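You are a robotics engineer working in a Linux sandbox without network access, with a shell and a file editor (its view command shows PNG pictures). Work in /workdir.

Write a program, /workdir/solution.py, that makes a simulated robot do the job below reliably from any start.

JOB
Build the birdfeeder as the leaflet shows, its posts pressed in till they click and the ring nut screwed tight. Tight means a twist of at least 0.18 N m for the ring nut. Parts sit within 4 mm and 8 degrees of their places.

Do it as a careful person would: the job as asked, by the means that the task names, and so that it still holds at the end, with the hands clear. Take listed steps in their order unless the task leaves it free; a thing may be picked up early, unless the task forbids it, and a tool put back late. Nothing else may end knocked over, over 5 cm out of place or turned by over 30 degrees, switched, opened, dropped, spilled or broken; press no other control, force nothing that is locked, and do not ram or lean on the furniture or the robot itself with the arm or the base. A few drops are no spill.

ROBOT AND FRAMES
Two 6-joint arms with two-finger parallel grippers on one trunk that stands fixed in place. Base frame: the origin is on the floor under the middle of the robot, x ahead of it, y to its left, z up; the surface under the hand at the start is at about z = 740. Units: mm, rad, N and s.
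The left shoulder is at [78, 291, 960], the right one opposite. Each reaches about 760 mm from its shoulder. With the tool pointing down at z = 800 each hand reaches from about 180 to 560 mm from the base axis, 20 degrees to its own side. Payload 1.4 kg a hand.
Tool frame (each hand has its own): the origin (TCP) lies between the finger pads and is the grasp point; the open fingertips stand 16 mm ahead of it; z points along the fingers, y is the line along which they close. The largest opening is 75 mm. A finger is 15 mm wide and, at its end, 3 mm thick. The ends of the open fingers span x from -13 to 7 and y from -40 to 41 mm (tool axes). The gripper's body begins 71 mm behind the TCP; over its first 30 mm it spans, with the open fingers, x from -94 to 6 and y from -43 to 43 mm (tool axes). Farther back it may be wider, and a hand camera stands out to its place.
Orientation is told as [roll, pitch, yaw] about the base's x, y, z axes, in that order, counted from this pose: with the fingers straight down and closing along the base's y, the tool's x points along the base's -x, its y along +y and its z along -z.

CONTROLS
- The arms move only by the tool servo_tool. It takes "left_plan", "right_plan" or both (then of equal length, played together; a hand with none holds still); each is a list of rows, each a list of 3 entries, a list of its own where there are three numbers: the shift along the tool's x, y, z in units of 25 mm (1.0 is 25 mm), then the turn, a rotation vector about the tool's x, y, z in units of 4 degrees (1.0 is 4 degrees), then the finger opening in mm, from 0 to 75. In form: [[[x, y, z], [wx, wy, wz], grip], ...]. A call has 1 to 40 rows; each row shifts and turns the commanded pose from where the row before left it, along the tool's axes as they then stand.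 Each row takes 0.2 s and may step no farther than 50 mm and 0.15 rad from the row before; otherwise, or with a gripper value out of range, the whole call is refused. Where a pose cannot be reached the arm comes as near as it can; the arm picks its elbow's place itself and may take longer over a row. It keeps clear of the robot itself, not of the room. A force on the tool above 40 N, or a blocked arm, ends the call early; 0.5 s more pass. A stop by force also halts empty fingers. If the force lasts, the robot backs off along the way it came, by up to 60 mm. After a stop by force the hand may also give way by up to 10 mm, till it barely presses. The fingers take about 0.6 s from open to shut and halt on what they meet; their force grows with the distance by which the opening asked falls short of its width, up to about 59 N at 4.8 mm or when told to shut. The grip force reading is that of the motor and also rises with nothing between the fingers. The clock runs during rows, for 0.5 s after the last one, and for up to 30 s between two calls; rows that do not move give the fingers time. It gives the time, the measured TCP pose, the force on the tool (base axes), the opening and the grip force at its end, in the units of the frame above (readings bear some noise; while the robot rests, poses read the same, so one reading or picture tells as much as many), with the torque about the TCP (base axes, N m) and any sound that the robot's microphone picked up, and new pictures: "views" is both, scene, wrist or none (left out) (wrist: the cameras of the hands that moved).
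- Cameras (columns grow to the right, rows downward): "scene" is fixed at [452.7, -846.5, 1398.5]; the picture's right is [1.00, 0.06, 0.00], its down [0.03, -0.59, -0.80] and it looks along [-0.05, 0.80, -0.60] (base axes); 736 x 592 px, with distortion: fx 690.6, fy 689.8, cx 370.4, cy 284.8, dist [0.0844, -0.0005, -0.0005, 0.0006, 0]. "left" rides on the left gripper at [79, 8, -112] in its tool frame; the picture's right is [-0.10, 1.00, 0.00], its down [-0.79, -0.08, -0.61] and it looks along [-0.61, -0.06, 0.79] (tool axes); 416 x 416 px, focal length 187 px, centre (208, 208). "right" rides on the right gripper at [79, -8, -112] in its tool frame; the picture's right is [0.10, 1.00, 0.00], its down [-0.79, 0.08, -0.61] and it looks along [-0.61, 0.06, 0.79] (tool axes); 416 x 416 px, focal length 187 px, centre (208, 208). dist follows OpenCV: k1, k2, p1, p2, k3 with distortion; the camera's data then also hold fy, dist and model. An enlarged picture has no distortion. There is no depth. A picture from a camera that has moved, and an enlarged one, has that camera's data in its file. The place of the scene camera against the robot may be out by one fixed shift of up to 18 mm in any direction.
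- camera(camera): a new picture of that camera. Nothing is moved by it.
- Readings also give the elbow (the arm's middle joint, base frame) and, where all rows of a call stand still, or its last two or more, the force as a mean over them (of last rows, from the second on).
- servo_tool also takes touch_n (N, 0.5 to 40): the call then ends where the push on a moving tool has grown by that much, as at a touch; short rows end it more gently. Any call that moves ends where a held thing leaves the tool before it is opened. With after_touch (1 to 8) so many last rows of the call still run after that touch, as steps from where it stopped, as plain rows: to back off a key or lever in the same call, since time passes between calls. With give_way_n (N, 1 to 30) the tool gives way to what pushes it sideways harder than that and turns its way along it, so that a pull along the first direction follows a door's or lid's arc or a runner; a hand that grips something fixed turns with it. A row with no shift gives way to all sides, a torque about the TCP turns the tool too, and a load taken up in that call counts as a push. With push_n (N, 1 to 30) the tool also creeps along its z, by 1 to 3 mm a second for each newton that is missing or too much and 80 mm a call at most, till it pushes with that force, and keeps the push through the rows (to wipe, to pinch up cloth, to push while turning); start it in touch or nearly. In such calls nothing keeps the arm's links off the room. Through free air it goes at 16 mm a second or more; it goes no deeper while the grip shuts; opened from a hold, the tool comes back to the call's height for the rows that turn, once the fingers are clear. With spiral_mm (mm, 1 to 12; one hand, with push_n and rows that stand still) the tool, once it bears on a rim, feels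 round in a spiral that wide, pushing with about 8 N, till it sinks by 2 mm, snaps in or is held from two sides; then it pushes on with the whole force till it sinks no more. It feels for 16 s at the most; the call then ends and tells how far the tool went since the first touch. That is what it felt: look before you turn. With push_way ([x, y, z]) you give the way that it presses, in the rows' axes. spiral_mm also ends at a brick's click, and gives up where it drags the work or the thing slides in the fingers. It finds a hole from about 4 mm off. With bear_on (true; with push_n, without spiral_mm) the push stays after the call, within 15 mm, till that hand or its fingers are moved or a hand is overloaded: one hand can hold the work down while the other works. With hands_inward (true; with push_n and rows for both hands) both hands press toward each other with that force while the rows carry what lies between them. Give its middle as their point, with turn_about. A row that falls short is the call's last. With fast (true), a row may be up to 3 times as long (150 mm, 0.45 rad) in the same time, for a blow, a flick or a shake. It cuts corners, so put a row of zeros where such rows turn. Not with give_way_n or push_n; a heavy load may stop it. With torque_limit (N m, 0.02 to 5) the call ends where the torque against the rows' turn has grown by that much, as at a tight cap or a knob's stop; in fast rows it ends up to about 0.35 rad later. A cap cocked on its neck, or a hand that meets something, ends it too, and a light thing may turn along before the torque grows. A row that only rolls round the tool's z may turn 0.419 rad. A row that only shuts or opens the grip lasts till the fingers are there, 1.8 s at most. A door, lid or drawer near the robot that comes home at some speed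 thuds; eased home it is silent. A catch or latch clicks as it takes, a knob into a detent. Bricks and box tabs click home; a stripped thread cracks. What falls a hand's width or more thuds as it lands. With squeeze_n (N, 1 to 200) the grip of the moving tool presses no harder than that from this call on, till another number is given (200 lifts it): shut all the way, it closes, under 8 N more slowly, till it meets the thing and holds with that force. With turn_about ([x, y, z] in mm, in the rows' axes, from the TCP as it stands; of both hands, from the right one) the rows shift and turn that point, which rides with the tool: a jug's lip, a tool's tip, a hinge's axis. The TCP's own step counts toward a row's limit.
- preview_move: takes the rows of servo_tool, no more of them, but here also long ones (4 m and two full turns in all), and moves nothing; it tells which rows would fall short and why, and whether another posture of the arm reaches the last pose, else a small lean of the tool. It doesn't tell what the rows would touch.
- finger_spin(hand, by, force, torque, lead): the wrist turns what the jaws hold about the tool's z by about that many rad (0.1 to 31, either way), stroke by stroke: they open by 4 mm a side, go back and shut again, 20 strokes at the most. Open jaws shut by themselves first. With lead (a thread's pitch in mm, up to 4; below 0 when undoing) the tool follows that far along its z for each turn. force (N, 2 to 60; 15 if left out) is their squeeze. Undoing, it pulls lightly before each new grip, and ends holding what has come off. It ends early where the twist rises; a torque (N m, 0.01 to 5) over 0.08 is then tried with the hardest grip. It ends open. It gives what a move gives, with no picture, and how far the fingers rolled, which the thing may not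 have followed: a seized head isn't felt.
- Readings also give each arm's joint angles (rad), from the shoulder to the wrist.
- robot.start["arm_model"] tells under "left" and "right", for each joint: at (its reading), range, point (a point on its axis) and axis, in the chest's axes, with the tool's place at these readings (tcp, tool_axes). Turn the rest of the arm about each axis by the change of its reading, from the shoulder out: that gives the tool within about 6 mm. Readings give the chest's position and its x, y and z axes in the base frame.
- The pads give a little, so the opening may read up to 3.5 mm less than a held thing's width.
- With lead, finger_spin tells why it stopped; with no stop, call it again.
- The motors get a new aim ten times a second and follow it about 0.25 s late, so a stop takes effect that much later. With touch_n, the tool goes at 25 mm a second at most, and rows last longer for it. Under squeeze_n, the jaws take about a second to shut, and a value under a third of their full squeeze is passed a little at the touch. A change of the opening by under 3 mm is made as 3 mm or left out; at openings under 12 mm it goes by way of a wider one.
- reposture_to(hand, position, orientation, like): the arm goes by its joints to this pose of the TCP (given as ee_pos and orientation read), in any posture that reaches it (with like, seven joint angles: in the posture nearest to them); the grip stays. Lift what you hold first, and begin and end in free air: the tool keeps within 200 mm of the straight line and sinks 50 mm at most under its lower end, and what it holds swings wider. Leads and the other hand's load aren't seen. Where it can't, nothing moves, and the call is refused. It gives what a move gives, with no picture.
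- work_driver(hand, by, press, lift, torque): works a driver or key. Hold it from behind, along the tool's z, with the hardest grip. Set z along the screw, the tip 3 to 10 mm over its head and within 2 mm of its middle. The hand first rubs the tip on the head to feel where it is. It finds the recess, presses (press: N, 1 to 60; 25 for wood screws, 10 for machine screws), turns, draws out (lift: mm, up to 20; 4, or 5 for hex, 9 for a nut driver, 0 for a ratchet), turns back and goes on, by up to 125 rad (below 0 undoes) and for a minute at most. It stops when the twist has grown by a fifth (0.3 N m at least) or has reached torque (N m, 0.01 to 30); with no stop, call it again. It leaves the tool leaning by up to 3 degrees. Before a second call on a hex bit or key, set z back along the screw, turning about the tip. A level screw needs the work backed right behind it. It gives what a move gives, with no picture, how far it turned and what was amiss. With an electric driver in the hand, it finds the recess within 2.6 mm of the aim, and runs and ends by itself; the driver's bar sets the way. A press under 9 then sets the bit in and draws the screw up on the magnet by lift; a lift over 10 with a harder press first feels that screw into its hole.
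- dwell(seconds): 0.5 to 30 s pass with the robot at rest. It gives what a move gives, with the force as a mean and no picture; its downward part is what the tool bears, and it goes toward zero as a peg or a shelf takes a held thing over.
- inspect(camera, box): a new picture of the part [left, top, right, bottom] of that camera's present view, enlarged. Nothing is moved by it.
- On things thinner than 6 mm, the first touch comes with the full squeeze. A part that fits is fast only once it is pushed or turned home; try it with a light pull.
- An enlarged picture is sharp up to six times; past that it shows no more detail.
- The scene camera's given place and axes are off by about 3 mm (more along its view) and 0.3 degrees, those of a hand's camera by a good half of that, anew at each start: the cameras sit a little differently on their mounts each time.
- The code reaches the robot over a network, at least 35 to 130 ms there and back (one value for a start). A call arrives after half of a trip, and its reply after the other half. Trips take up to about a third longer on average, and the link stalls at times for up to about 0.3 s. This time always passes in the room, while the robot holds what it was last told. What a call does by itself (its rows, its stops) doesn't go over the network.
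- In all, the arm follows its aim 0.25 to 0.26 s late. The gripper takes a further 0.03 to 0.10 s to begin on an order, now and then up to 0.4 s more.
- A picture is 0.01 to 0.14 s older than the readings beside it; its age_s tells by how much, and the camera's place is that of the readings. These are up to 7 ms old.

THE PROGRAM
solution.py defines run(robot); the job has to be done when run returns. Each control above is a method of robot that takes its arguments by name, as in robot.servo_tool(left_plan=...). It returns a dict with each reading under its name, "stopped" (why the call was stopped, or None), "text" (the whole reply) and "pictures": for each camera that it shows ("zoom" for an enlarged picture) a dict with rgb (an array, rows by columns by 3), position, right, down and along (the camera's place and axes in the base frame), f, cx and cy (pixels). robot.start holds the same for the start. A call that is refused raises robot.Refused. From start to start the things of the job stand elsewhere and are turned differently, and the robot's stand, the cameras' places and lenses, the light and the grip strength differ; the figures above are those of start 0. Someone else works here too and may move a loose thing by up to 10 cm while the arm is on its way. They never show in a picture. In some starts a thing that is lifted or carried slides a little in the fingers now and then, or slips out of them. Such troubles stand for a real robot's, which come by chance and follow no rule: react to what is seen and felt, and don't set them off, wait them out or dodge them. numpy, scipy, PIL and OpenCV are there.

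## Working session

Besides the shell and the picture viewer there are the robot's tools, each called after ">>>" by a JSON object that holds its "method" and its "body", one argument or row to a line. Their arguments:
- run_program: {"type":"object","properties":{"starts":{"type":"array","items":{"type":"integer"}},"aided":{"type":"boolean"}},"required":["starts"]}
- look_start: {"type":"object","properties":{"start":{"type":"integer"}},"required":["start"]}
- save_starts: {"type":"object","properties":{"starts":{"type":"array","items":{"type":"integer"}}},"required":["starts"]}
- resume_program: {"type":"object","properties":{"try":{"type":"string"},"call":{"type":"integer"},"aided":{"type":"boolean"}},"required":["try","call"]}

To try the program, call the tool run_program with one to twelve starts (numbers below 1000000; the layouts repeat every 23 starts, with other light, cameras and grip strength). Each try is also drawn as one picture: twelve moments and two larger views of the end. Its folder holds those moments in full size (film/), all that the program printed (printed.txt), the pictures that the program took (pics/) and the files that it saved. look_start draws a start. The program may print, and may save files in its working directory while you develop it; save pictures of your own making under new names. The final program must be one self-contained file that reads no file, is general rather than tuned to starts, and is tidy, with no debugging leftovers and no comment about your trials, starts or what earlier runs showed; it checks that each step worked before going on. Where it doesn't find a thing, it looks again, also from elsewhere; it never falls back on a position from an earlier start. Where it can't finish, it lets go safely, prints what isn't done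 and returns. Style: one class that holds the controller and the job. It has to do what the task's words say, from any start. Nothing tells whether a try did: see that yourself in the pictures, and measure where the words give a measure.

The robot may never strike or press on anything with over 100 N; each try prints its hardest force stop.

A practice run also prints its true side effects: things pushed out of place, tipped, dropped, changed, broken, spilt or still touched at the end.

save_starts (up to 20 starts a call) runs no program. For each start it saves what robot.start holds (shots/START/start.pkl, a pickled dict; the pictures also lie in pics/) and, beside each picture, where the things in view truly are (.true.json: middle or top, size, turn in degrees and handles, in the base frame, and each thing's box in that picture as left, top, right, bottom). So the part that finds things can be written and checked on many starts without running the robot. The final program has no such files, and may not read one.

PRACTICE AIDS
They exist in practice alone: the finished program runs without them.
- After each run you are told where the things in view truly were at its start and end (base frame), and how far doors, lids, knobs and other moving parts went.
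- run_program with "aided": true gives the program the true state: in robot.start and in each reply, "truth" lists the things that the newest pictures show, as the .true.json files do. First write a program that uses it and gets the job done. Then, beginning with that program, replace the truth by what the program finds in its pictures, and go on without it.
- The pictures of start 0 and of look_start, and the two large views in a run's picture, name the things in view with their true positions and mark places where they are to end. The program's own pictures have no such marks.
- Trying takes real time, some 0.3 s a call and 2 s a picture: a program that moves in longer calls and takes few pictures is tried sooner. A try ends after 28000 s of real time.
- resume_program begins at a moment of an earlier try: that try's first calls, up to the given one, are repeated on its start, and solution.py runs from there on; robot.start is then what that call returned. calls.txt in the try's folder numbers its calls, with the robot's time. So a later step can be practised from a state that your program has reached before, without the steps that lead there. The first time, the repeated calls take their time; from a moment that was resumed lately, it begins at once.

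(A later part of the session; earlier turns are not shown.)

```bash
cd /workdir && ls && wc -l src/*.py dev/*.py && cat build.sh && cat src/a_geom.py
```

```text
__pycache__
build.sh
dev
feas.sh
mont.py
mv.py
pics
resume.txt
runs
shots
sl.sh
solution.py
src
start0
sv.py
   186 src/a_geom.py
   248 src/b_models.py
   304 src/c_vision.py
   184 src/d_plan.py
   352 src/e_class.py
   250 src/f_job.py
     7 dev/feas.py
    17 dev/k0.py
    42 dev/kin.py
    77 dev/lib0.py
    87 dev/models.py
   109 dev/off.py
     5 dev/st.py
   109 dev/tail.py
   152 dev/vis.py
    21 dev/x_body.py
    29 dev/x_collect.py
    13 dev/x_hyst.py
    21 dev/x_ins.py
    17 dev/x_job.py
    18 dev/x_peck.py
     7 dev/x_post.py
    17 dev/x_stiff.py
     7 dev/x_survey.py
     9 dev/x_under.py
  2288 total
#!/bin/bash
# build.sh [experiment]  -> solution.py
cd /workdir
if [ -z "$1" ]; then cat src/[a-z]_*.py > solution.py; else cat src/[a-z]_*.py dev/tail.py dev/x_$1.py > solution.py; fi
python3 -m py_compile solution.py && wc -l solution.py
"""Builds the birdfeeder with two soft arms, guided by the cameras on the hands.

Poses are 4 x 4 matrices (or stacks of them) in mm. A part's own frame has its origin in the
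middle of its foot and its z pointing up, as the part stands in the finished feeder.
"""
from itertools import product
from types import SimpleNamespace as Record

import cv2
import numpy as np
from numpy import cos, pi, radians, sin
from numpy.linalg import inv, norm
from scipy.ndimage import binary_fill_holes
from scipy.optimize import least_squares
from scipy.sparse.csgraph import dijkstra
from scipy.spatial.distance import cdist
from scipy.spatial.transform import Rotation

TABLE = 740.0


# ---------------------------------------------------------------- poses

def shift(x=0.0, y=0.0, z=0.0):
    x, y, z = np.broadcast_arrays(x, y, z)
    out = np.tile(np.eye(4), x.shape + (1, 1))
    out[..., :3, 3] = np.stack([x, y, z], -1)
    return out


def about(axis, angle):
    out = np.tile(np.eye(4), np.shape(angle) + (1, 1))
    i, j = (axis + 1) % 3, (axis + 2) % 3
    out[..., i, i] = out[..., j, j] = cos(angle)
    out[..., j, i], out[..., i, j] = sin(angle), -sin(angle)
    return out


def pose(position=(0, 0, 0), rotvec=(0, 0, 0)):
    out = np.eye(4)
    out[:3, :3], out[:3, 3] = cv2.Rodrigues(np.array(rotvec, float))[0], position
    return out


def turn_of(frame):
    return Rotation.from_matrix(frame[..., :3, :3]).as_rotvec()


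def carry(frame, points):
    return np.asarray(points, float) @ frame[..., :3, :3].swapaxes(-1, -2) + (
        frame[..., None, :3, 3] if frame.ndim > 2 else frame[:3, 3])


def nudged(frame, step, pivot):
    """The frame shifted by step[:3] and turned about the pivot by step[3:], in the outer axes."""
    return pose(pivot + step[:3], step[3:]) @ shift(*-pivot) @ frame


def gap(start, end):
    """The step that nudges one frame, about its origin, onto the other."""
    return np.r_[end[:3, 3] - start[:3, 3], turn_of(end @ inv(start))]


def yaw_of(frame):
    return np.arctan2(frame[1, 0], frame[0, 0])


def unit(vectors):
    return vectors / np.maximum(norm(vectors, axis=-1, keepdims=True), 1e-9)


def pointing(yaw, tilt):
    """The tool with its fingers swung up from straight down by tilt, toward the heading yaw."""
    return about(2, yaw) @ about(1, pi - tilt)


def read_pose(reply, hand):
    turn = Rotation.from_euler('xyz', reply[hand + '_orientation'])
    return pose(reply[hand + '_ee_pos'], turn.as_rotvec()) @ about(1, pi)


def camera_pose(picture):
    axes = Rotation.from_matrix(np.array([picture[key] for key in ('right', 'down', 'along')]).T)
    return pose(picture['position'], axes.as_rotvec())


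# ---------------------------------------------------------------- arms

LOW = np.array([-2.583, -1.536, 0.4, -1.536, 0.035, -2.059])
HIGH = np.array([3.019, 2.059, 3.054, 1.536, 3.107, 2.059])
WRIST = np.array([-44, 0, -166.3])
UPPER_ARM, FOREARM, FOREARM_ANGLE = 264, np.hypot(245, 60), np.arctan2(60, 245)
LEVERS = np.array([650, 650, 480, 280, 210, 150])
SOFTNESS = np.array([3.5, 2.7, 2.7, 50, 45, 45]) * 1e-6


def arm_model(side, values=np.zeros(14)):
    """An arm's errors: how far its root is shifted and leans, its joints' offsets, and their sag."""
    root = shift(60, 300 * side, 960) @ pose(values[:3], (*radians(values[3:5]), 0))
    return Record(side=side, root=root, offsets=radians(values[5:11]), sag=radians(values[11:14]))


def bending(model, joints):
    """How far the joints truly stand from their readings."""
    upper, fore, hand = np.moveaxis(np.cumsum(joints[..., 1:4], -1), -1, 0)
    at_wrist = 1.7 * sin(hand) - 0.4 * cos(hand)
    at_elbow = at_wrist + 4.4 * sin(fore) - 1.1 * cos(fore)
    out = np.zeros_like(joints) + model.offsets
    out[..., 1:4] += model.sag * np.stack([at_elbow + 7.9 * sin(upper), at_elbow, at_wrist], -1)
    return out


def links(model, joints):
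    """Frames of the upper arm, forearm, wrist and tool for these joint readings."""
    side, q = model.side, np.moveaxis(joints + bending(model, joints), -1, 0)
    upper = model.root @ about(2, -side * q[0]) @ shift(20) @ about(1, q[1])
    fore = upper @ shift(z=UPPER_ARM) @ about(1, q[2] - pi / 2)
    wrist = fore @ shift(245, 0, 60) @ about(1, q[3] - pi / 2)
    tool = (wrist @ shift(z=-74) @ about(0, side * (q[4] - pi / 2)) @ about(2, side * q[5])
            @ about(1, pi) @ shift(*-WRIST))
    return upper, fore, wrist, tool


def joints_for(model, tool):
    """Joint readings for tool poses; the elbow comes out straight where they are too far off."""
    side, tool = model.side, inv(model.root) @ tool
    x, y, z = np.moveaxis((tool @ shift(*WRIST))[..., :3, 3], -1, 0)
    heading = np.arctan2(y, x)
    m = about(2, -heading) @ tool @ about(1, pi)
    pitch = np.arctan2(m[..., 0, 2], m[..., 2, 2])
    out, up = np.hypot(x, y) - 20 + 74 * sin(pitch), z + 74 * cos(pitch)
    bend = np.arccos(np.clip((out ** 2 + up ** 2 - UPPER_ARM ** 2 - FOREARM ** 2)
                             / (2 * UPPER_ARM * FOREARM), -1, 1))
    shoulder = np.arctan2(out, up) - np.arctan2(FOREARM * sin(bend), UPPER_ARM + FOREARM * cos(bend))
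    elbow = bend + FOREARM_ANGLE
    true = np.stack([-side * heading, shoulder, elbow, pitch + pi - shoulder - elbow,
                     pi / 2 - side * np.arcsin(np.clip(m[..., 1, 2], -1, 1)),
                     side * np.arctan2(m[..., 1, 0], m[..., 1, 1])], -1)
    return true - bending(model, true - bending(model, true))


def winding(model, joints, point, force):
    """How far past these readings the soft joints must be aimed to exert the force at a point."""
    local = carry(inv(links(model, joints)[3]), [point])
    levers = (carry(links(model, joints + 1e-4 * np.eye(6))[3], local)[:, 0] - point) / 1e-4
    return SOFTNESS * (levers @ force)


def leeway(joints):
    return np.minimum(joints - LOW, HIGH - joints).min(-1)


def balls_along(start, end, radius, pitch):
    """Rows of x, y, z and radius."""
    count = int(np.ceil(norm(np.subtract(end, start)) / pitch)) + 1
    return np.c_[np.linspace(start, end, count), np.full(count, radius)]


FINGER = np.vstack([
    balls_along((back + r, r, z), (7 - r, r, z), r, max(5, 1.5 * r))
    for z, back, r in ((14.5, -7, 1.5), (10, -11, 2), (4, -16, 2.7), (-3, -22, 3.4), (-11, -29, 4.3),
                       (-20, -37, 6), (-31, -48, 8.5), (-44, -66, 11), (-55, -94, 12))])
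PALM = np.vstack([balls_along((-85, y, -74), (-5, y, -74), 14, 16) for y in (-34, -17, 0, 17, 34)]
                 + [balls_along((-44, 0, -105), (-44, 0, -165), 33, 20),
                    balls_along((-80, 0, -100), (-80, 0, -100), 20, 20),
                    balls_along((-10, 0, -122), (70, 0, -122), 11, 10)])
ARM = (balls_along((0, 0, 170), (0, 0, 264), 55, 50),
       np.vstack([balls_along((0, 0, 0), (60, 0, 60), 58, 45), balls_along((100, 0, 60), (245, 0, 60), 46, 36)]),
       np.vstack([balls_along((45, 0, -74), (75, 0, -74), 48, 30), balls_along((0, 0, 0), (30, 0, -35), 44, 30)]))


def hand_balls(side, opening):
    finger = FINGER + (0, opening / 2, 0, 0)
    return np.vstack([finger, finger * (1, -1, 1, 1), PALM, [(86, 8 * side, -121, 21)]])


def placed_balls(frames, balls):
    radii = np.broadcast_to(balls[:, 3:], frames.shape[:-2] + (len(balls), 1))
    return np.concatenate([carry(frames, balls[:, :3]), radii], -1)


def arm_balls(model, joints, tool_balls):
    return np.concatenate([placed_balls(frames, balls) for frames, balls
                           in zip(links(model, joints), ARM + (tool_balls,))], -2)
```

```bash
cd /workdir && cat src/b_models.py src/d_plan.py
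```

```text
# ---------------------------------------------------------------- shapes

SIGNS = (-1, 1)
CORNERS = list(product(SIGNS, SIGNS))


def line(start, end, count, radius=0.0, core=0.0):
    """Samples of a sharp edge or, given a radius, of a bar that is rounded about a square core."""
    start, end = np.array(start, float), np.array(end, float)
    return [('edges', (*point, *unit(end - start), radius, core))
            for point in np.linspace(start, end, count + 2)[1:-1]]


def circle(x, y, z, r, count):
    return [('edges', (x + r * cos(a), y + r * sin(a), z, -sin(a), cos(a), 0, 0, 0))
            for a in np.arange(count) * 2 * pi / count]


def square(x, y, z, half, count):
    return sum((line((x - half, y + k * half, z), (x + half, y + k * half, z), count)
                + line((x + k * half, y - half, z), (x + k * half, y + half, z), count)
                for k in SIGNS), [])


def risers(x, y, foot, top, half_x, half_y, count):
    return sum((line((x + i * half_x, y + j * half_y, foot), (x + i * half_x, y + j * half_y, top), count)
                for i, j in CORNERS), [])


def block(x, y, foot, top, half_x, half_y):
    return [('blocks', (x, y, (foot + top) / 2, half_x, half_y, (top - foot) / 2))]


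def lathe(x, y, foot, top, foot_r, top_r, count=0):
    """A solid of revolution, with so many samples on each side of its outline."""
    slope = (top_r - foot_r) / (top - foot)
    return [('lathes', (x, y, foot, top, foot_r, slope))] + [
        ('flanks', (x, y, z, foot_r + slope * (z - foot), slope, k))
        for z in np.linspace(foot, top, count + 2)[1:-1] for k in SIGNS]


def shape_of(*pieces):
    """Collects edges for fitting pictures and solids for hiding and for collisions."""
    rows = sum(pieces, [])
    shape = Record(**{name: np.array([row for kind, row in rows if kind == name], float).reshape(-1, width)
                      for name, width in (('edges', 8), ('flanks', 6), ('blocks', 6), ('lathes', 6))})
    bounds = [(b[:3], b[3:]) for b in shape.blocks]
    for x, y, foot, top, r, slope in shape.lathes:
        r = max(r, r + slope * (top - foot))
        bounds.append((np.array([x, y, (foot + top) / 2]), np.array([r, r, (top - foot) / 2])))
    shape.low = np.min([middle - half for middle, half in bounds], 0)
    shape.high = np.max([middle + half for middle, half in bounds], 0)
    shape.middle = (shape.low + shape.high) / 2
    return shape


def joined(shape, *others):
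    """One shape made of this one and of others, given as (shape, pose), that stand square on it."""
    pieces = []
    for part, where in ((shape, np.eye(4)),) + others:
        turn = where[:3, :3]
        pieces += [('edges', (*carry(where, e[:3]), *turn @ e[3:6], *e[6:])) for e in part.edges]
        pieces += [('flanks', (*carry(where, f[:3]), *f[3:])) for f in part.flanks]
        pieces += [('blocks', (*carry(where, b[:3]), *np.abs(turn) @ b[3:])) for b in part.blocks]
        pieces += [('lathes', (*carry(where, c[:3]), c[3] + where[2, 3], *c[4:])) for c in part.lathes]
    return shape_of(pieces)


def hulls(shape):
    """Corner points of each of the shape's solids."""
    angles = np.arange(12) * pi / 6
    return [b[:3] + b[3:] * list(product(SIGNS, repeat=3)) for b in shape.blocks] + [
        np.vstack([np.c_[x + radius * cos(angles), y + radius * sin(angles), np.full(12, z)]
                   for z, radius in ((foot, r), (top, r + slope * (top - foot)))])
        for x, y, foot, top, r, slope in shape.lathes]


def balls_of(shape):
    """Balls that cover the shape, for when it is carried."""
    pitch = np.clip(np.prod(np.sort(shape.high - shape.low)[1:]) ** 0.5 / 7, 9, 24)
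    counts = np.ceil((shape.high - shape.low) / pitch).astype(int)
    cell = (shape.high - shape.low) / counts
    points = shape.low + cell * (np.indices(counts).reshape(3, -1).T + 0.5)
    points = points[distance(shape, points) < 0.45 * pitch]
    return np.c_[points, np.full(len(points), 0.6 * cell.max())]


def distance(shape, points):
    """Signed distance from points in the shape's frame to its solids."""
    def outside(parts):
        return norm(np.maximum(parts, 0), axis=-1) + np.minimum(parts.max(-1), 0)

    p = points[:, None]
    x, y, foot, top, r, slope = shape.lathes.T
    wall = (np.hypot(p[..., 0] - x, p[..., 1] - y) - r
            - slope * (np.clip(p[..., 2], foot, top) - foot)) / np.hypot(1, slope)
    ends = np.maximum(foot - p[..., 2], p[..., 2] - top)
    return np.c_[outside(np.abs(p - shape.blocks[:, :3]) - shape.blocks[:, 3:]),
                 outside(np.stack([wall, ends], -1))].min(1)


FLOOR, RIM, SOCKET_TOP, RING_TOP, ROD_TOP = 8.5, 24.0, 21.9, 16.1, 222.0
POST_SHOULDER, POST_TOP, PANE_TOP = 125.7, 136.0, 108.0


def base_shape():
    pieces = [square(0, 0, RIM, 115, 36), square(0, 0, RIM, 99, 30), square(0, 0, 0.8, 115, 12),
              risers(0, 0, 0, RIM, 115, 115, 4), block(0, 0, 0, FLOOR, 115, 115),
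              lathe(0, 0, FLOOR, 180, 2.95, 2.95, 28), lathe(0, 0, 180, ROD_TOP, 2.95, 2.95, 24),
              circle(0, 0, ROD_TOP, 2.7, 8)]
    for k in SIGNS:
        pieces += [block(107 * k, 0, 0, RIM, 8, 115), block(0, 107 * k, 0, RIM, 115, 8),
                   circle(79 * k, -79, RING_TOP, 21.4, 24), circle(79 * k, -79, RING_TOP, 18.4, 24),
                   circle(79 * k, -79, FLOOR, 21.4, 12), lathe(79 * k, -79, FLOOR, RING_TOP, 21.4, 21.4)]
    for i, j in CORNERS:
        x, y = 45 * i, 45 * j
        pieces += [square(x, y, SOCKET_TOP, 13.4, 7), square(x, y, SOCKET_TOP, 9.4, 5),
                   square(x, y, FLOOR, 13.4, 4), risers(x, y, FLOOR, SOCKET_TOP, 13.4, 13.4, 3),
                   block(x, y, 0, SOCKET_TOP, 13.4, 13.4),
                   circle(35 * i, 107 * j, RIM, 3.3, 8), circle(107 * j, 35 * i, RIM, 3.3, 8)]
    return shape_of(*pieces)


def post_shape(half=8.85, groove=2.05):
    pieces = [risers(0, 0, 1, POST_SHOULDER, half, half, 24), square(0, 0, 0, half, 5),
              risers(0, 0, 15, POST_SHOULDER, groove, half, 14),
              risers(0, 0, 15, POST_SHOULDER, half, groove, 14), block(0, 0, 0, POST_SHOULDER, half, half),
              lathe(0, 0, POST_SHOULDER, POST_TOP, 5, 5, 3), circle(0, 0, POST_TOP, 4.5, 16)]
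    for i, j in CORNERS:
        corner = (i * half, j * half, POST_SHOULDER)
        pieces += [line((i * groove, j * half, POST_SHOULDER), corner, 3),
                   line((i * half, j * groove, POST_SHOULDER), corner, 3)]
    return shape_of(*pieces)


def pane_shape(half=39.2, thick=1.4):
    return shape_of(block(0, 0, 0, PANE_TOP, half, thick), risers(0, 0, 0, PANE_TOP, half, thick, 22),
                    *(line((-half, k * thick, z), (half, k * thick, z), 18)
                      for k in SIGNS for z in (0, PANE_TOP)))


def perch_shape(half=52, thick=6, edge=4, bar=36.1, leg=3):
    core, end = thick - edge, half - thick
    pieces = [block(0, 0, bar - thick, bar + thick, end, core), block(0, 0, bar - core, bar + core, end, thick),
              block(0, 0, bar - 4.3, bar + 4.3, half - 2, 4.3), line((-end, 0, bar), (end, 0, bar), 30, edge, core)]
    for k in SIGNS:
        pieces += [lathe(35 * k, 0, 0, bar - thick, leg, leg, 9), circle(35 * k, 0, 0, leg, 10),
                   line((k * end, -core, bar), (k * end, core, bar), 3, edge, core),
                   line((k * end, 0, bar - core), (k * end, 0, bar + core), 3, edge, core)]
    return shape_of(*pieces)


def frame_shape(outer=59, inner=30.1, top=12):
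    middle, half = (outer + inner) / 2, (outer - inner) / 2
    return shape_of(risers(0, 0, 0, top, outer, outer, 3),
                    *(square(0, 0, z, outer, 24) + square(0, 0, z, inner, 12) for z in (0.3, top)),
                    *(block(k * middle, 0, 0, top, half, outer) + block(0, k * middle, 0, top, outer, half)
                      for k in SIGNS),
                    *(circle(45 * i, 45 * j, top, 5.5, 14) for i, j in CORNERS))


def roof_shape(half=85, brim=6, eaves=11, knob=14.9, neck=46.2, top=66.3):
    steps = [(z, half + (knob - half) * (z - eaves) / (neck - eaves)) for z in (eaves, 22, 34)]
    return shape_of(square(0, 0, brim, half, 30), square(0, 0, eaves, half, 30),
                    *(block(0, 0, brim, z, a, a) for z, a in steps), lathe(0, 0, eaves, neck, half, knob),
                    block(0, 0, 0, brim, 29, 29), lathe(0, 0, neck, top, knob, knob, 8),
                    circle(0, 0, top, knob, 30), circle(0, 0, top, 3.5, 16), circle(0, 0, neck, knob, 12))


def cup_shape(foot=16, rim=20, inner=18, top=26):
    return shape_of(circle(0, 0, top, rim, 40), circle(0, 0, top, inner, 30), circle(0, 0, 0, foot, 30),
                    lathe(0, 0, 0, top, foot, rim, 8))


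def nut_shape(barrel=8.7, length=13.8, eye=27.8, ring=11.3, wire=3.1):
    pieces = [lathe(0, 0, 0, length, barrel, barrel, 9), lathe(0, 0, length, length + 3, barrel, barrel - 3, 1),
              circle(0, 0, 0, barrel, 28), circle(0, 0, length, barrel, 12), circle(0, 0, 0, 3, 10)]
    for a in np.arange(32) * pi / 16:
        x, z = ring * cos(a), eye + ring * sin(a)
        pieces += [[('edges', (x, 0, z, -sin(a), 0, cos(a), wire, 0))]]
    for a in np.arange(12) * pi / 6:
        z = eye + ring * sin(a)
        pieces += [block(ring * cos(a), 0, z - 2, z + 2, 2, wire - 0.5)]
    return shape_of(*pieces)


def rack_shape(near=-233, far=26, half=135, top=18):
    corners = [(near, -half), (far, -half), (far, half), (near, half)]
    return shape_of(block((near + far) / 2, 0, 0, top, (far - near) / 2, half),
                    *(circle(x, y, top, 3.3, 6) for x in (-211, -161) for y in (-105, -35, 35, 105)),
                    *(line((*corners[k - 1], z), (*corners[k], z), 30) for k in range(4) for z in (0.5, top)))


def fingers_shape(opening):
    pieces = [block(-44, 0, -86, -62, 50, 46)]
    for k in SIGNS:
        tip, heel, root, crest, knee, top = ((x, k * (opening / 2 + y), z) for x, y, z in (
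            (5.7, 0.2, 14.6), (-7.3, 0.2, 14.6), (-44.4, 2, -28.1),
            (5.7, 2.9, 13.6), (5.6, 7.6, -12.1), (5.6, 23.7, -50.1)))
        pieces += [line(tip, heel, 6), line(heel, root, 20), line(crest, knee, 14), line(knee, top, 20),
                   line(tip, (*crest[:2], tip[2]), 3)]
    return shape_of(*pieces)


SHAPES = {
    'base': base_shape(), 'rack': rack_shape(), 'post': post_shape(), 'pane': pane_shape(),
    'perch': perch_shape(), 'frame': frame_shape(), 'roof': roof_shape(), 'nut': nut_shape(), 'cup': cup_shape(),
    'cone': shape_of(circle(0, 0, 0, 30, 40), circle(0, 0, 2.85, 30, 40), circle(0, 0, 42, 9, 24),
                     circle(0, 0, 42, 3.66, 16), lathe(0, 0, 0, 2.85, 30, 30),
                     lathe(0, 0, 2.85, 26, 30, 9, 10), lathe(0, 0, 26, 42, 9, 9, 8)),
    'washer': shape_of(circle(0, 0, 5, 13, 40), circle(0, 0, 0, 13, 40), circle(0, 0, 5, 3.54, 20),
                       lathe(0, 0, 0, 5, 13, 13, 2)),
}
CHEST = shape_of(block(0, 0, 770, 872, 180, 470), block(-60, 0, 870, 1900, 110, 90), block(0, 0, 1400, 1900, 200, 200),
                 *(lathe(60, 300 * k, 850, 1000, 75, 75) for k in SIGNS))
UNSEEN = {'base': shape_of(block(560, 0, TABLE, TABLE + ROD_TOP, 280, 280)),
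          'rack': shape_of(block(550, 0, TABLE, TABLE + POST_TOP, 300, 700))}
RACK_PLACES = {'post': [shift(0, y, 4) for y in (105, 35, -35, -105)],
               'pane': [shift(x, y, 4) @ about(2, pi / 2) for x in (-109, -57) for y in (62, -62)]}
FULL_RACK = joined(SHAPES['rack'], *((SHAPES[kind], place) for kind in RACK_PLACES for place in RACK_PLACES[kind]))

COUNTS = {'base': 1, 'rack': 1, 'roof': 1, 'frame': 1, 'cone': 1, 'cup': 2, 'perch': 4, 'washer': 1, 'nut': 1}
SOLIDS = {kind: hulls(shape) for kind, shape in SHAPES.items()}
SOLIDS['perch'] = SOLIDS['perch'][:3]
SOLIDS['rack'] = hulls(FULL_RACK)[1:]


def yaws(span, pitch):
    return about(2, radians(np.arange(0, span, pitch)))


def attitudes(kind):
    """The ways in which a loose thing may rest on the table, each with the turns that differ."""
    if kind == 'nut':
        rests = [shift(z=z) @ about(0, lean) @ about(2, roll) @ shift(z=-18) for z, lean, roll
                 in ((8.7, pi / 2, -0.5), (8.7, pi / 2, 0), (8.7, pi / 2, 0.5), (12.4, 1.36, pi / 2))]
        return [yaws(360, 15) @ rest for rest in rests] + [yaws(180, 30)]
    if kind == 'perch':
        return [yaws(180, 10)] + [yaws(180, 10) @ shift(z=6) @ about(0, 1.49 * k) @ shift(z=-36) for k in SIGNS]
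    if kind == 'rack':
        return [about(2, radians(np.arange(-30, 31, 6)))]
    return [yaws(90, 9) if kind in ('base', 'roof', 'frame') else yaws(1, 1)]


def within_reach(point):
    return 150 < point[0] < 800 and abs(point[1]) < 650


# ---------------------------------------------------------------- planning

HOVER = 50
PAD = np.array(list(product(np.linspace(-6, 7, 14), np.linspace(-6, 16, 23))))
ROUND = radians(np.arange(0, 360, 15))
TILTS = radians([-35, -25, -12, 0, 12, 24, 35, 45, 55, 65, 78, 90])


def pinch(point, headings, width, depth, cost=0.0, lean=0.0):
    """Ways to close the fingers on a point of a part, along lines with these headings.
    Fingers that come with a lean roll the part square to themselves."""
    return [Record(point=np.array(point, float), width=width, depth=depth, cost=cost, lean=lean,
                   across=np.array([cos(a), sin(a), 0])) for a in headings]


def kind_of(pinches, turns, mouth, clear=0.0, drop=0.0, throat=4.0):
    """How a part is held, and the turns that leave it alike. Heights above its seat: where it meets
    its guide, where it is clear of the feeder, and from where it may slide home by itself."""
    return Record(pinches=sum(pinches, []), turns=about(2, np.array(turns)), mouth=mouth,
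                  clear=max(clear, mouth), drop=drop, inside=mouth - throat)


QUARTERS, HALVES, ACROSS = ROUND[::6], ROUND[::12], ROUND[6::12]
SEAT = Record(cone=FLOOR, post=FLOOR, pane=FLOOR + 15, cup=FLOOR, perch=FLOOR, frame=FLOOR + POST_SHOULDER,
              roof=FLOOR + POST_SHOULDER + 6, washer=206.5, nut=211.5)
CROWN = joined(shape_of(lathe(0, 0, SEAT.washer, ROD_TOP, 2.9, 2.9, 14)), (SHAPES['roof'], shift(z=SEAT.roof)))
KINDS = {
    'cone': kind_of([pinch((0, 0, 34.5), ROUND, 18, 7)], ROUND, ROD_TOP - SEAT.cone, drop=130),
    'post': kind_of([pinch((0, 0, 112), QUARTERS, 18, 13), pinch((0, 0, 131.3), ROUND, 10, 4.6, 3)],
                    QUARTERS, SOCKET_TOP - SEAT.post),
    'pane': kind_of([pinch((x, 0, 96), ACROSS, 3, 12, abs(x) / 20) for x in (-28, -14, 0, 14, 28)]
                    + [pinch((x, 0, z), ACROSS, 3, 12, 3) for x in (-28, 28) for z in (66, 81)], HALVES,
                    FLOOR + POST_TOP - SEAT.pane, drop=70, throat=14.5),
    'cup': kind_of([pinch((0, 0, 25), ROUND, 39, 5)], ROUND, RIM - SEAT.cup, throat=12),
    'perch': kind_of([pinch((x, 0, 36), ACROSS, 12, 8, abs(x) / 20 + 12 * abs(sin(2 * lean)), lean)
                      for x in (-40, -20, 0, 20, 40) for lean in radians([0, 14, -14, 28, -28])],
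                     HALVES, RIM - SEAT.perch),
    'frame': kind_of([pinch((44.5 * cos(a) - x * sin(a), 44.5 * sin(a) + x * cos(a), 6), HALVES + a, 29, 5,
                            abs(x) / 10) for a in QUARTERS for x in (-14, 0, 14)],
                     QUARTERS, POST_TOP - POST_SHOULDER, ROD_TOP - SEAT.frame),
    'roof': kind_of([pinch((0, 0, 56.5), ROUND, 29, 9)], QUARTERS, ROD_TOP - SEAT.roof, throat=12),
    'washer': kind_of([pinch((0, 0, 2.5), ROUND, 26, 2.5)], ROUND, ROD_TOP - SEAT.washer),
    'nut': kind_of([pinch((0, 0, 28 + 3 * sin(a) ** 2), [a], 6.2 + 22.6 * abs(cos(a)), 6) for a in ROUND],
                   ROUND, ROD_TOP - SEAT.nut, drop=10, throat=2),
}


def seats(kind):
    """Where the parts of a kind belong, in the base's frame."""
    places = {'post': [about(2, a) @ shift(45, 45) for a in QUARTERS],
              'pane': [about(2, a) @ shift(0, 45) for a in QUARTERS],
              'perch': [about(2, a) @ shift(0, 107) for a in QUARTERS],
              'cup': [shift(79 * k, -79) for k in SIGNS]}.get(kind, [np.eye(4)])
    return [place @ shift(z=getattr(SEAT, kind)) for place in places]


def ways_to_take(kind, where):
    """Tool poses for taking a part that lies at where, with the fingertips kept above the table,
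    and the grips that come of them; both in the part's frame."""
    rows = []
    frames = about(1, pi - TILTS)
    ahead, up = (frames[:, k, (0, 2)] @ PAD.T for k in (0, 2))
    lowest = up.min(1)
    for way in KINDS[kind].pinches:
        point, across = carry(where, way.point), where[:3, :3] @ way.across
        if abs(across[2]) < 0.135:
            depth = min(way.depth, point[2] - TABLE - 0.8)
            touching = up <= lowest[:, None] + depth + way.depth
            tools = shift(-(ahead * touching).sum(1) / touching.sum(1), 0, -lowest - depth) @ frames
            square_on = inv(where) @ shift(*point) @ about(2, np.arctan2(-across[0], across[1]))
            rows += zip(square_on @ about(0, way.lean) @ tools, square_on @ tools,
                        [way.width] * len(TILTS), way.cost + np.abs(TILTS - 0.15) * 2)
    if not rows:
        raise RuntimeError('the %s lies so that it cannot be gripped' % kind)
    return Record(**dict(zip(('picks', 'grips', 'widths', 'costs'), map(np.array, zip(*rows)))))


def clearance(balls, obstacles, enough=30.0):
    """For each set of balls, how near it comes to the table or to a (shape, pose) obstacle."""
    points, radii = balls[..., :3].reshape(-1, 3), balls[..., 3].ravel()
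    room = np.minimum(points[:, 2] - radii - TABLE + np.where(radii < 5, 10, 0), enough)
    for shape, where in obstacles:
        reach = np.abs(where[:3, :3]) @ (shape.high - shape.low) / 2 + enough
        near = np.arange(len(points))
        for axis, middle in zip((1, 0, 2), carry(where, shape.middle)[[1, 0, 2]]):
            near = near[np.abs(points[near, axis] - middle) < reach[axis] + radii[near]]
        if len(near):
            room[near] = np.minimum(room[near], distance(shape, carry(inv(where), points[near])) - radii[near])
    return room.reshape(balls.shape[:-1]).min(-1)


def merit(model, tools, openings, obstacles, enough=7.0):
    """How well the arm can stand at tool poses: up to enough, and -inf where it can't."""
    rows = np.c_[tools.reshape(-1, 16), np.broadcast_to(openings, tools.shape[:-2]).ravel()]
    joints = joints_for(model, tools.reshape(-1, 4, 4))
    spare, out = leeway(joints), np.full(len(rows), -np.inf)
    usable = np.flatnonzero(spare > 0.09)
    _, first, same = np.unique(np.round(rows[usable] @ np.sqrt(np.arange(2, 19)), 5),
                               return_index=True, return_inverse=True)
    first = usable[first]
    for opening in np.unique(rows[first, 16]):
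        chosen = first[rows[first, 16] == opening]
        for part in np.array_split(chosen, len(chosen) // 300 + 1):
            out[part] = clearance(arm_balls(model, joints[part], hand_balls(model.side, opening)), obstacles, enough)
    out[usable] = out[first][same]
    out = np.where(out > 1, out - 16 * np.maximum(0.3 - spare, 0), -np.inf)
    return out.reshape(tools.shape[:-2])


def pick_merits(model, ways, kind, where, obstacles):
    """How well the arm can take a part that lies at where, and lift it, in each of the ways."""
    tools, openings = where @ ways.picks, np.minimum(ways.widths + 12, 75)
    value = merit(model, tools, openings, obstacles + [(SHAPES[kind], where)], 4) + 3
    for height in np.linspace(0, HOVER, 4):
        good = np.isfinite(value)
        value[good] = np.minimum(value[good], merit(model, shift(z=height) @ tools[good], openings[good], obstacles))
    return value - ways.costs


def place_merits(model, grips, widths, goals, obstacles, kind=None):
    """For each grip and goal, the merit of coming down to it, and the height to let go at.
    The goals are the seats of a kind of part, or else places on the table."""
    hover, drop = (KINDS[kind].clear + 20, KINDS[kind].drop) if kind else (HOVER, 0)
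    tools = goals[None] @ grips[:, None]
    openings = np.broadcast_to(widths[:, None] + 7.0, tools.shape[:2])
    value = np.full(tools.shape[:2], np.inf)
    best, release = -value, np.zeros_like(value)
    for height in np.linspace(hover, KINDS[kind].inside if kind == 'nut' else 0, int(hover // 14) + 2):
        good = value > -np.inf
        value[good] = np.minimum(value[good], merit(model, shift(z=height) @ tools[good], openings[good], obstacles))
        if height <= drop:
            better = value - height / 10 > best
            best[better], release[better] = value[better] - height / 10, height
    if kind == 'nut':
        turning = np.minimum.accumulate([np.roll(best, k, 1) for k in range(10)])
        best = np.max([turning[k] + 3 * (k - 9) for k in range(6, 10)], 0)
    return best, release


def route(model, start, goal, tool_balls, obstacles, random):
    """Corner points of a way through the joints' space that keeps clear of things, or None."""
    def room(joints):
        return clearance(arm_balls(model, joints, tool_balls), obstacles, 16)

    ends = np.array([start, goal])
    at_ends = room(ends)

    def clear(joints):
        away = norm((joints[:, None] - ends) * LEVERS, axis=2)
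        return room(joints) >= np.minimum((at_ends - 1 + 0.12 * away).min(1), 15)

    def passable(a, b):
        return clear(np.linspace(a, b, int(norm((b - a) * LEVERS) / 9) + 2)).all()

    if passable(start, goal):
        return ends
    tools = links(model, ends)[3]
    nodes = [ends] + [joints_for(model, away) for step in (25, 60, 110, 170)
                      for away in (shift(z=step) @ tools, tools @ shift(z=-step))]
    for count, spread in ((0, 0), (20, 60), (60, 100), (150, 150)):
        between = start + np.outer(random.uniform(-0.2, 1.2, count).clip(0, 1), goal - start) - (0, 0.25, 0.15, 0, 0, 0)
        nodes.append(between + random.normal(size=(count, 6)) * spread / np.maximum(LEVERS, 300))
        points = np.vstack(nodes)[2:].clip(LOW + 0.09, HIGH - 0.09)
        points = np.vstack([ends, points[clear(points)]])
        cost = norm((points[:, None] - points) * LEVERS, axis=2) + 20
        proven = set()
        for _ in range(250):
            before = dijkstra(cost, indices=1, return_predecessors=True)[1]
            way = [0]
            while way[-1] > 1 or way == [0]:
                way.append(before[way[-1]])
            if way[-1] < 0:
                break
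            for edge in zip(way, way[1:]):
                if edge not in proven and not passable(*points[list(edge)]):
                    cost[edge] = cost[edge[::-1]] = np.inf
                    cost[list(edge)] += 10
                    break
                proven.add(edge)
            else:
                return points[way]
    return None
```

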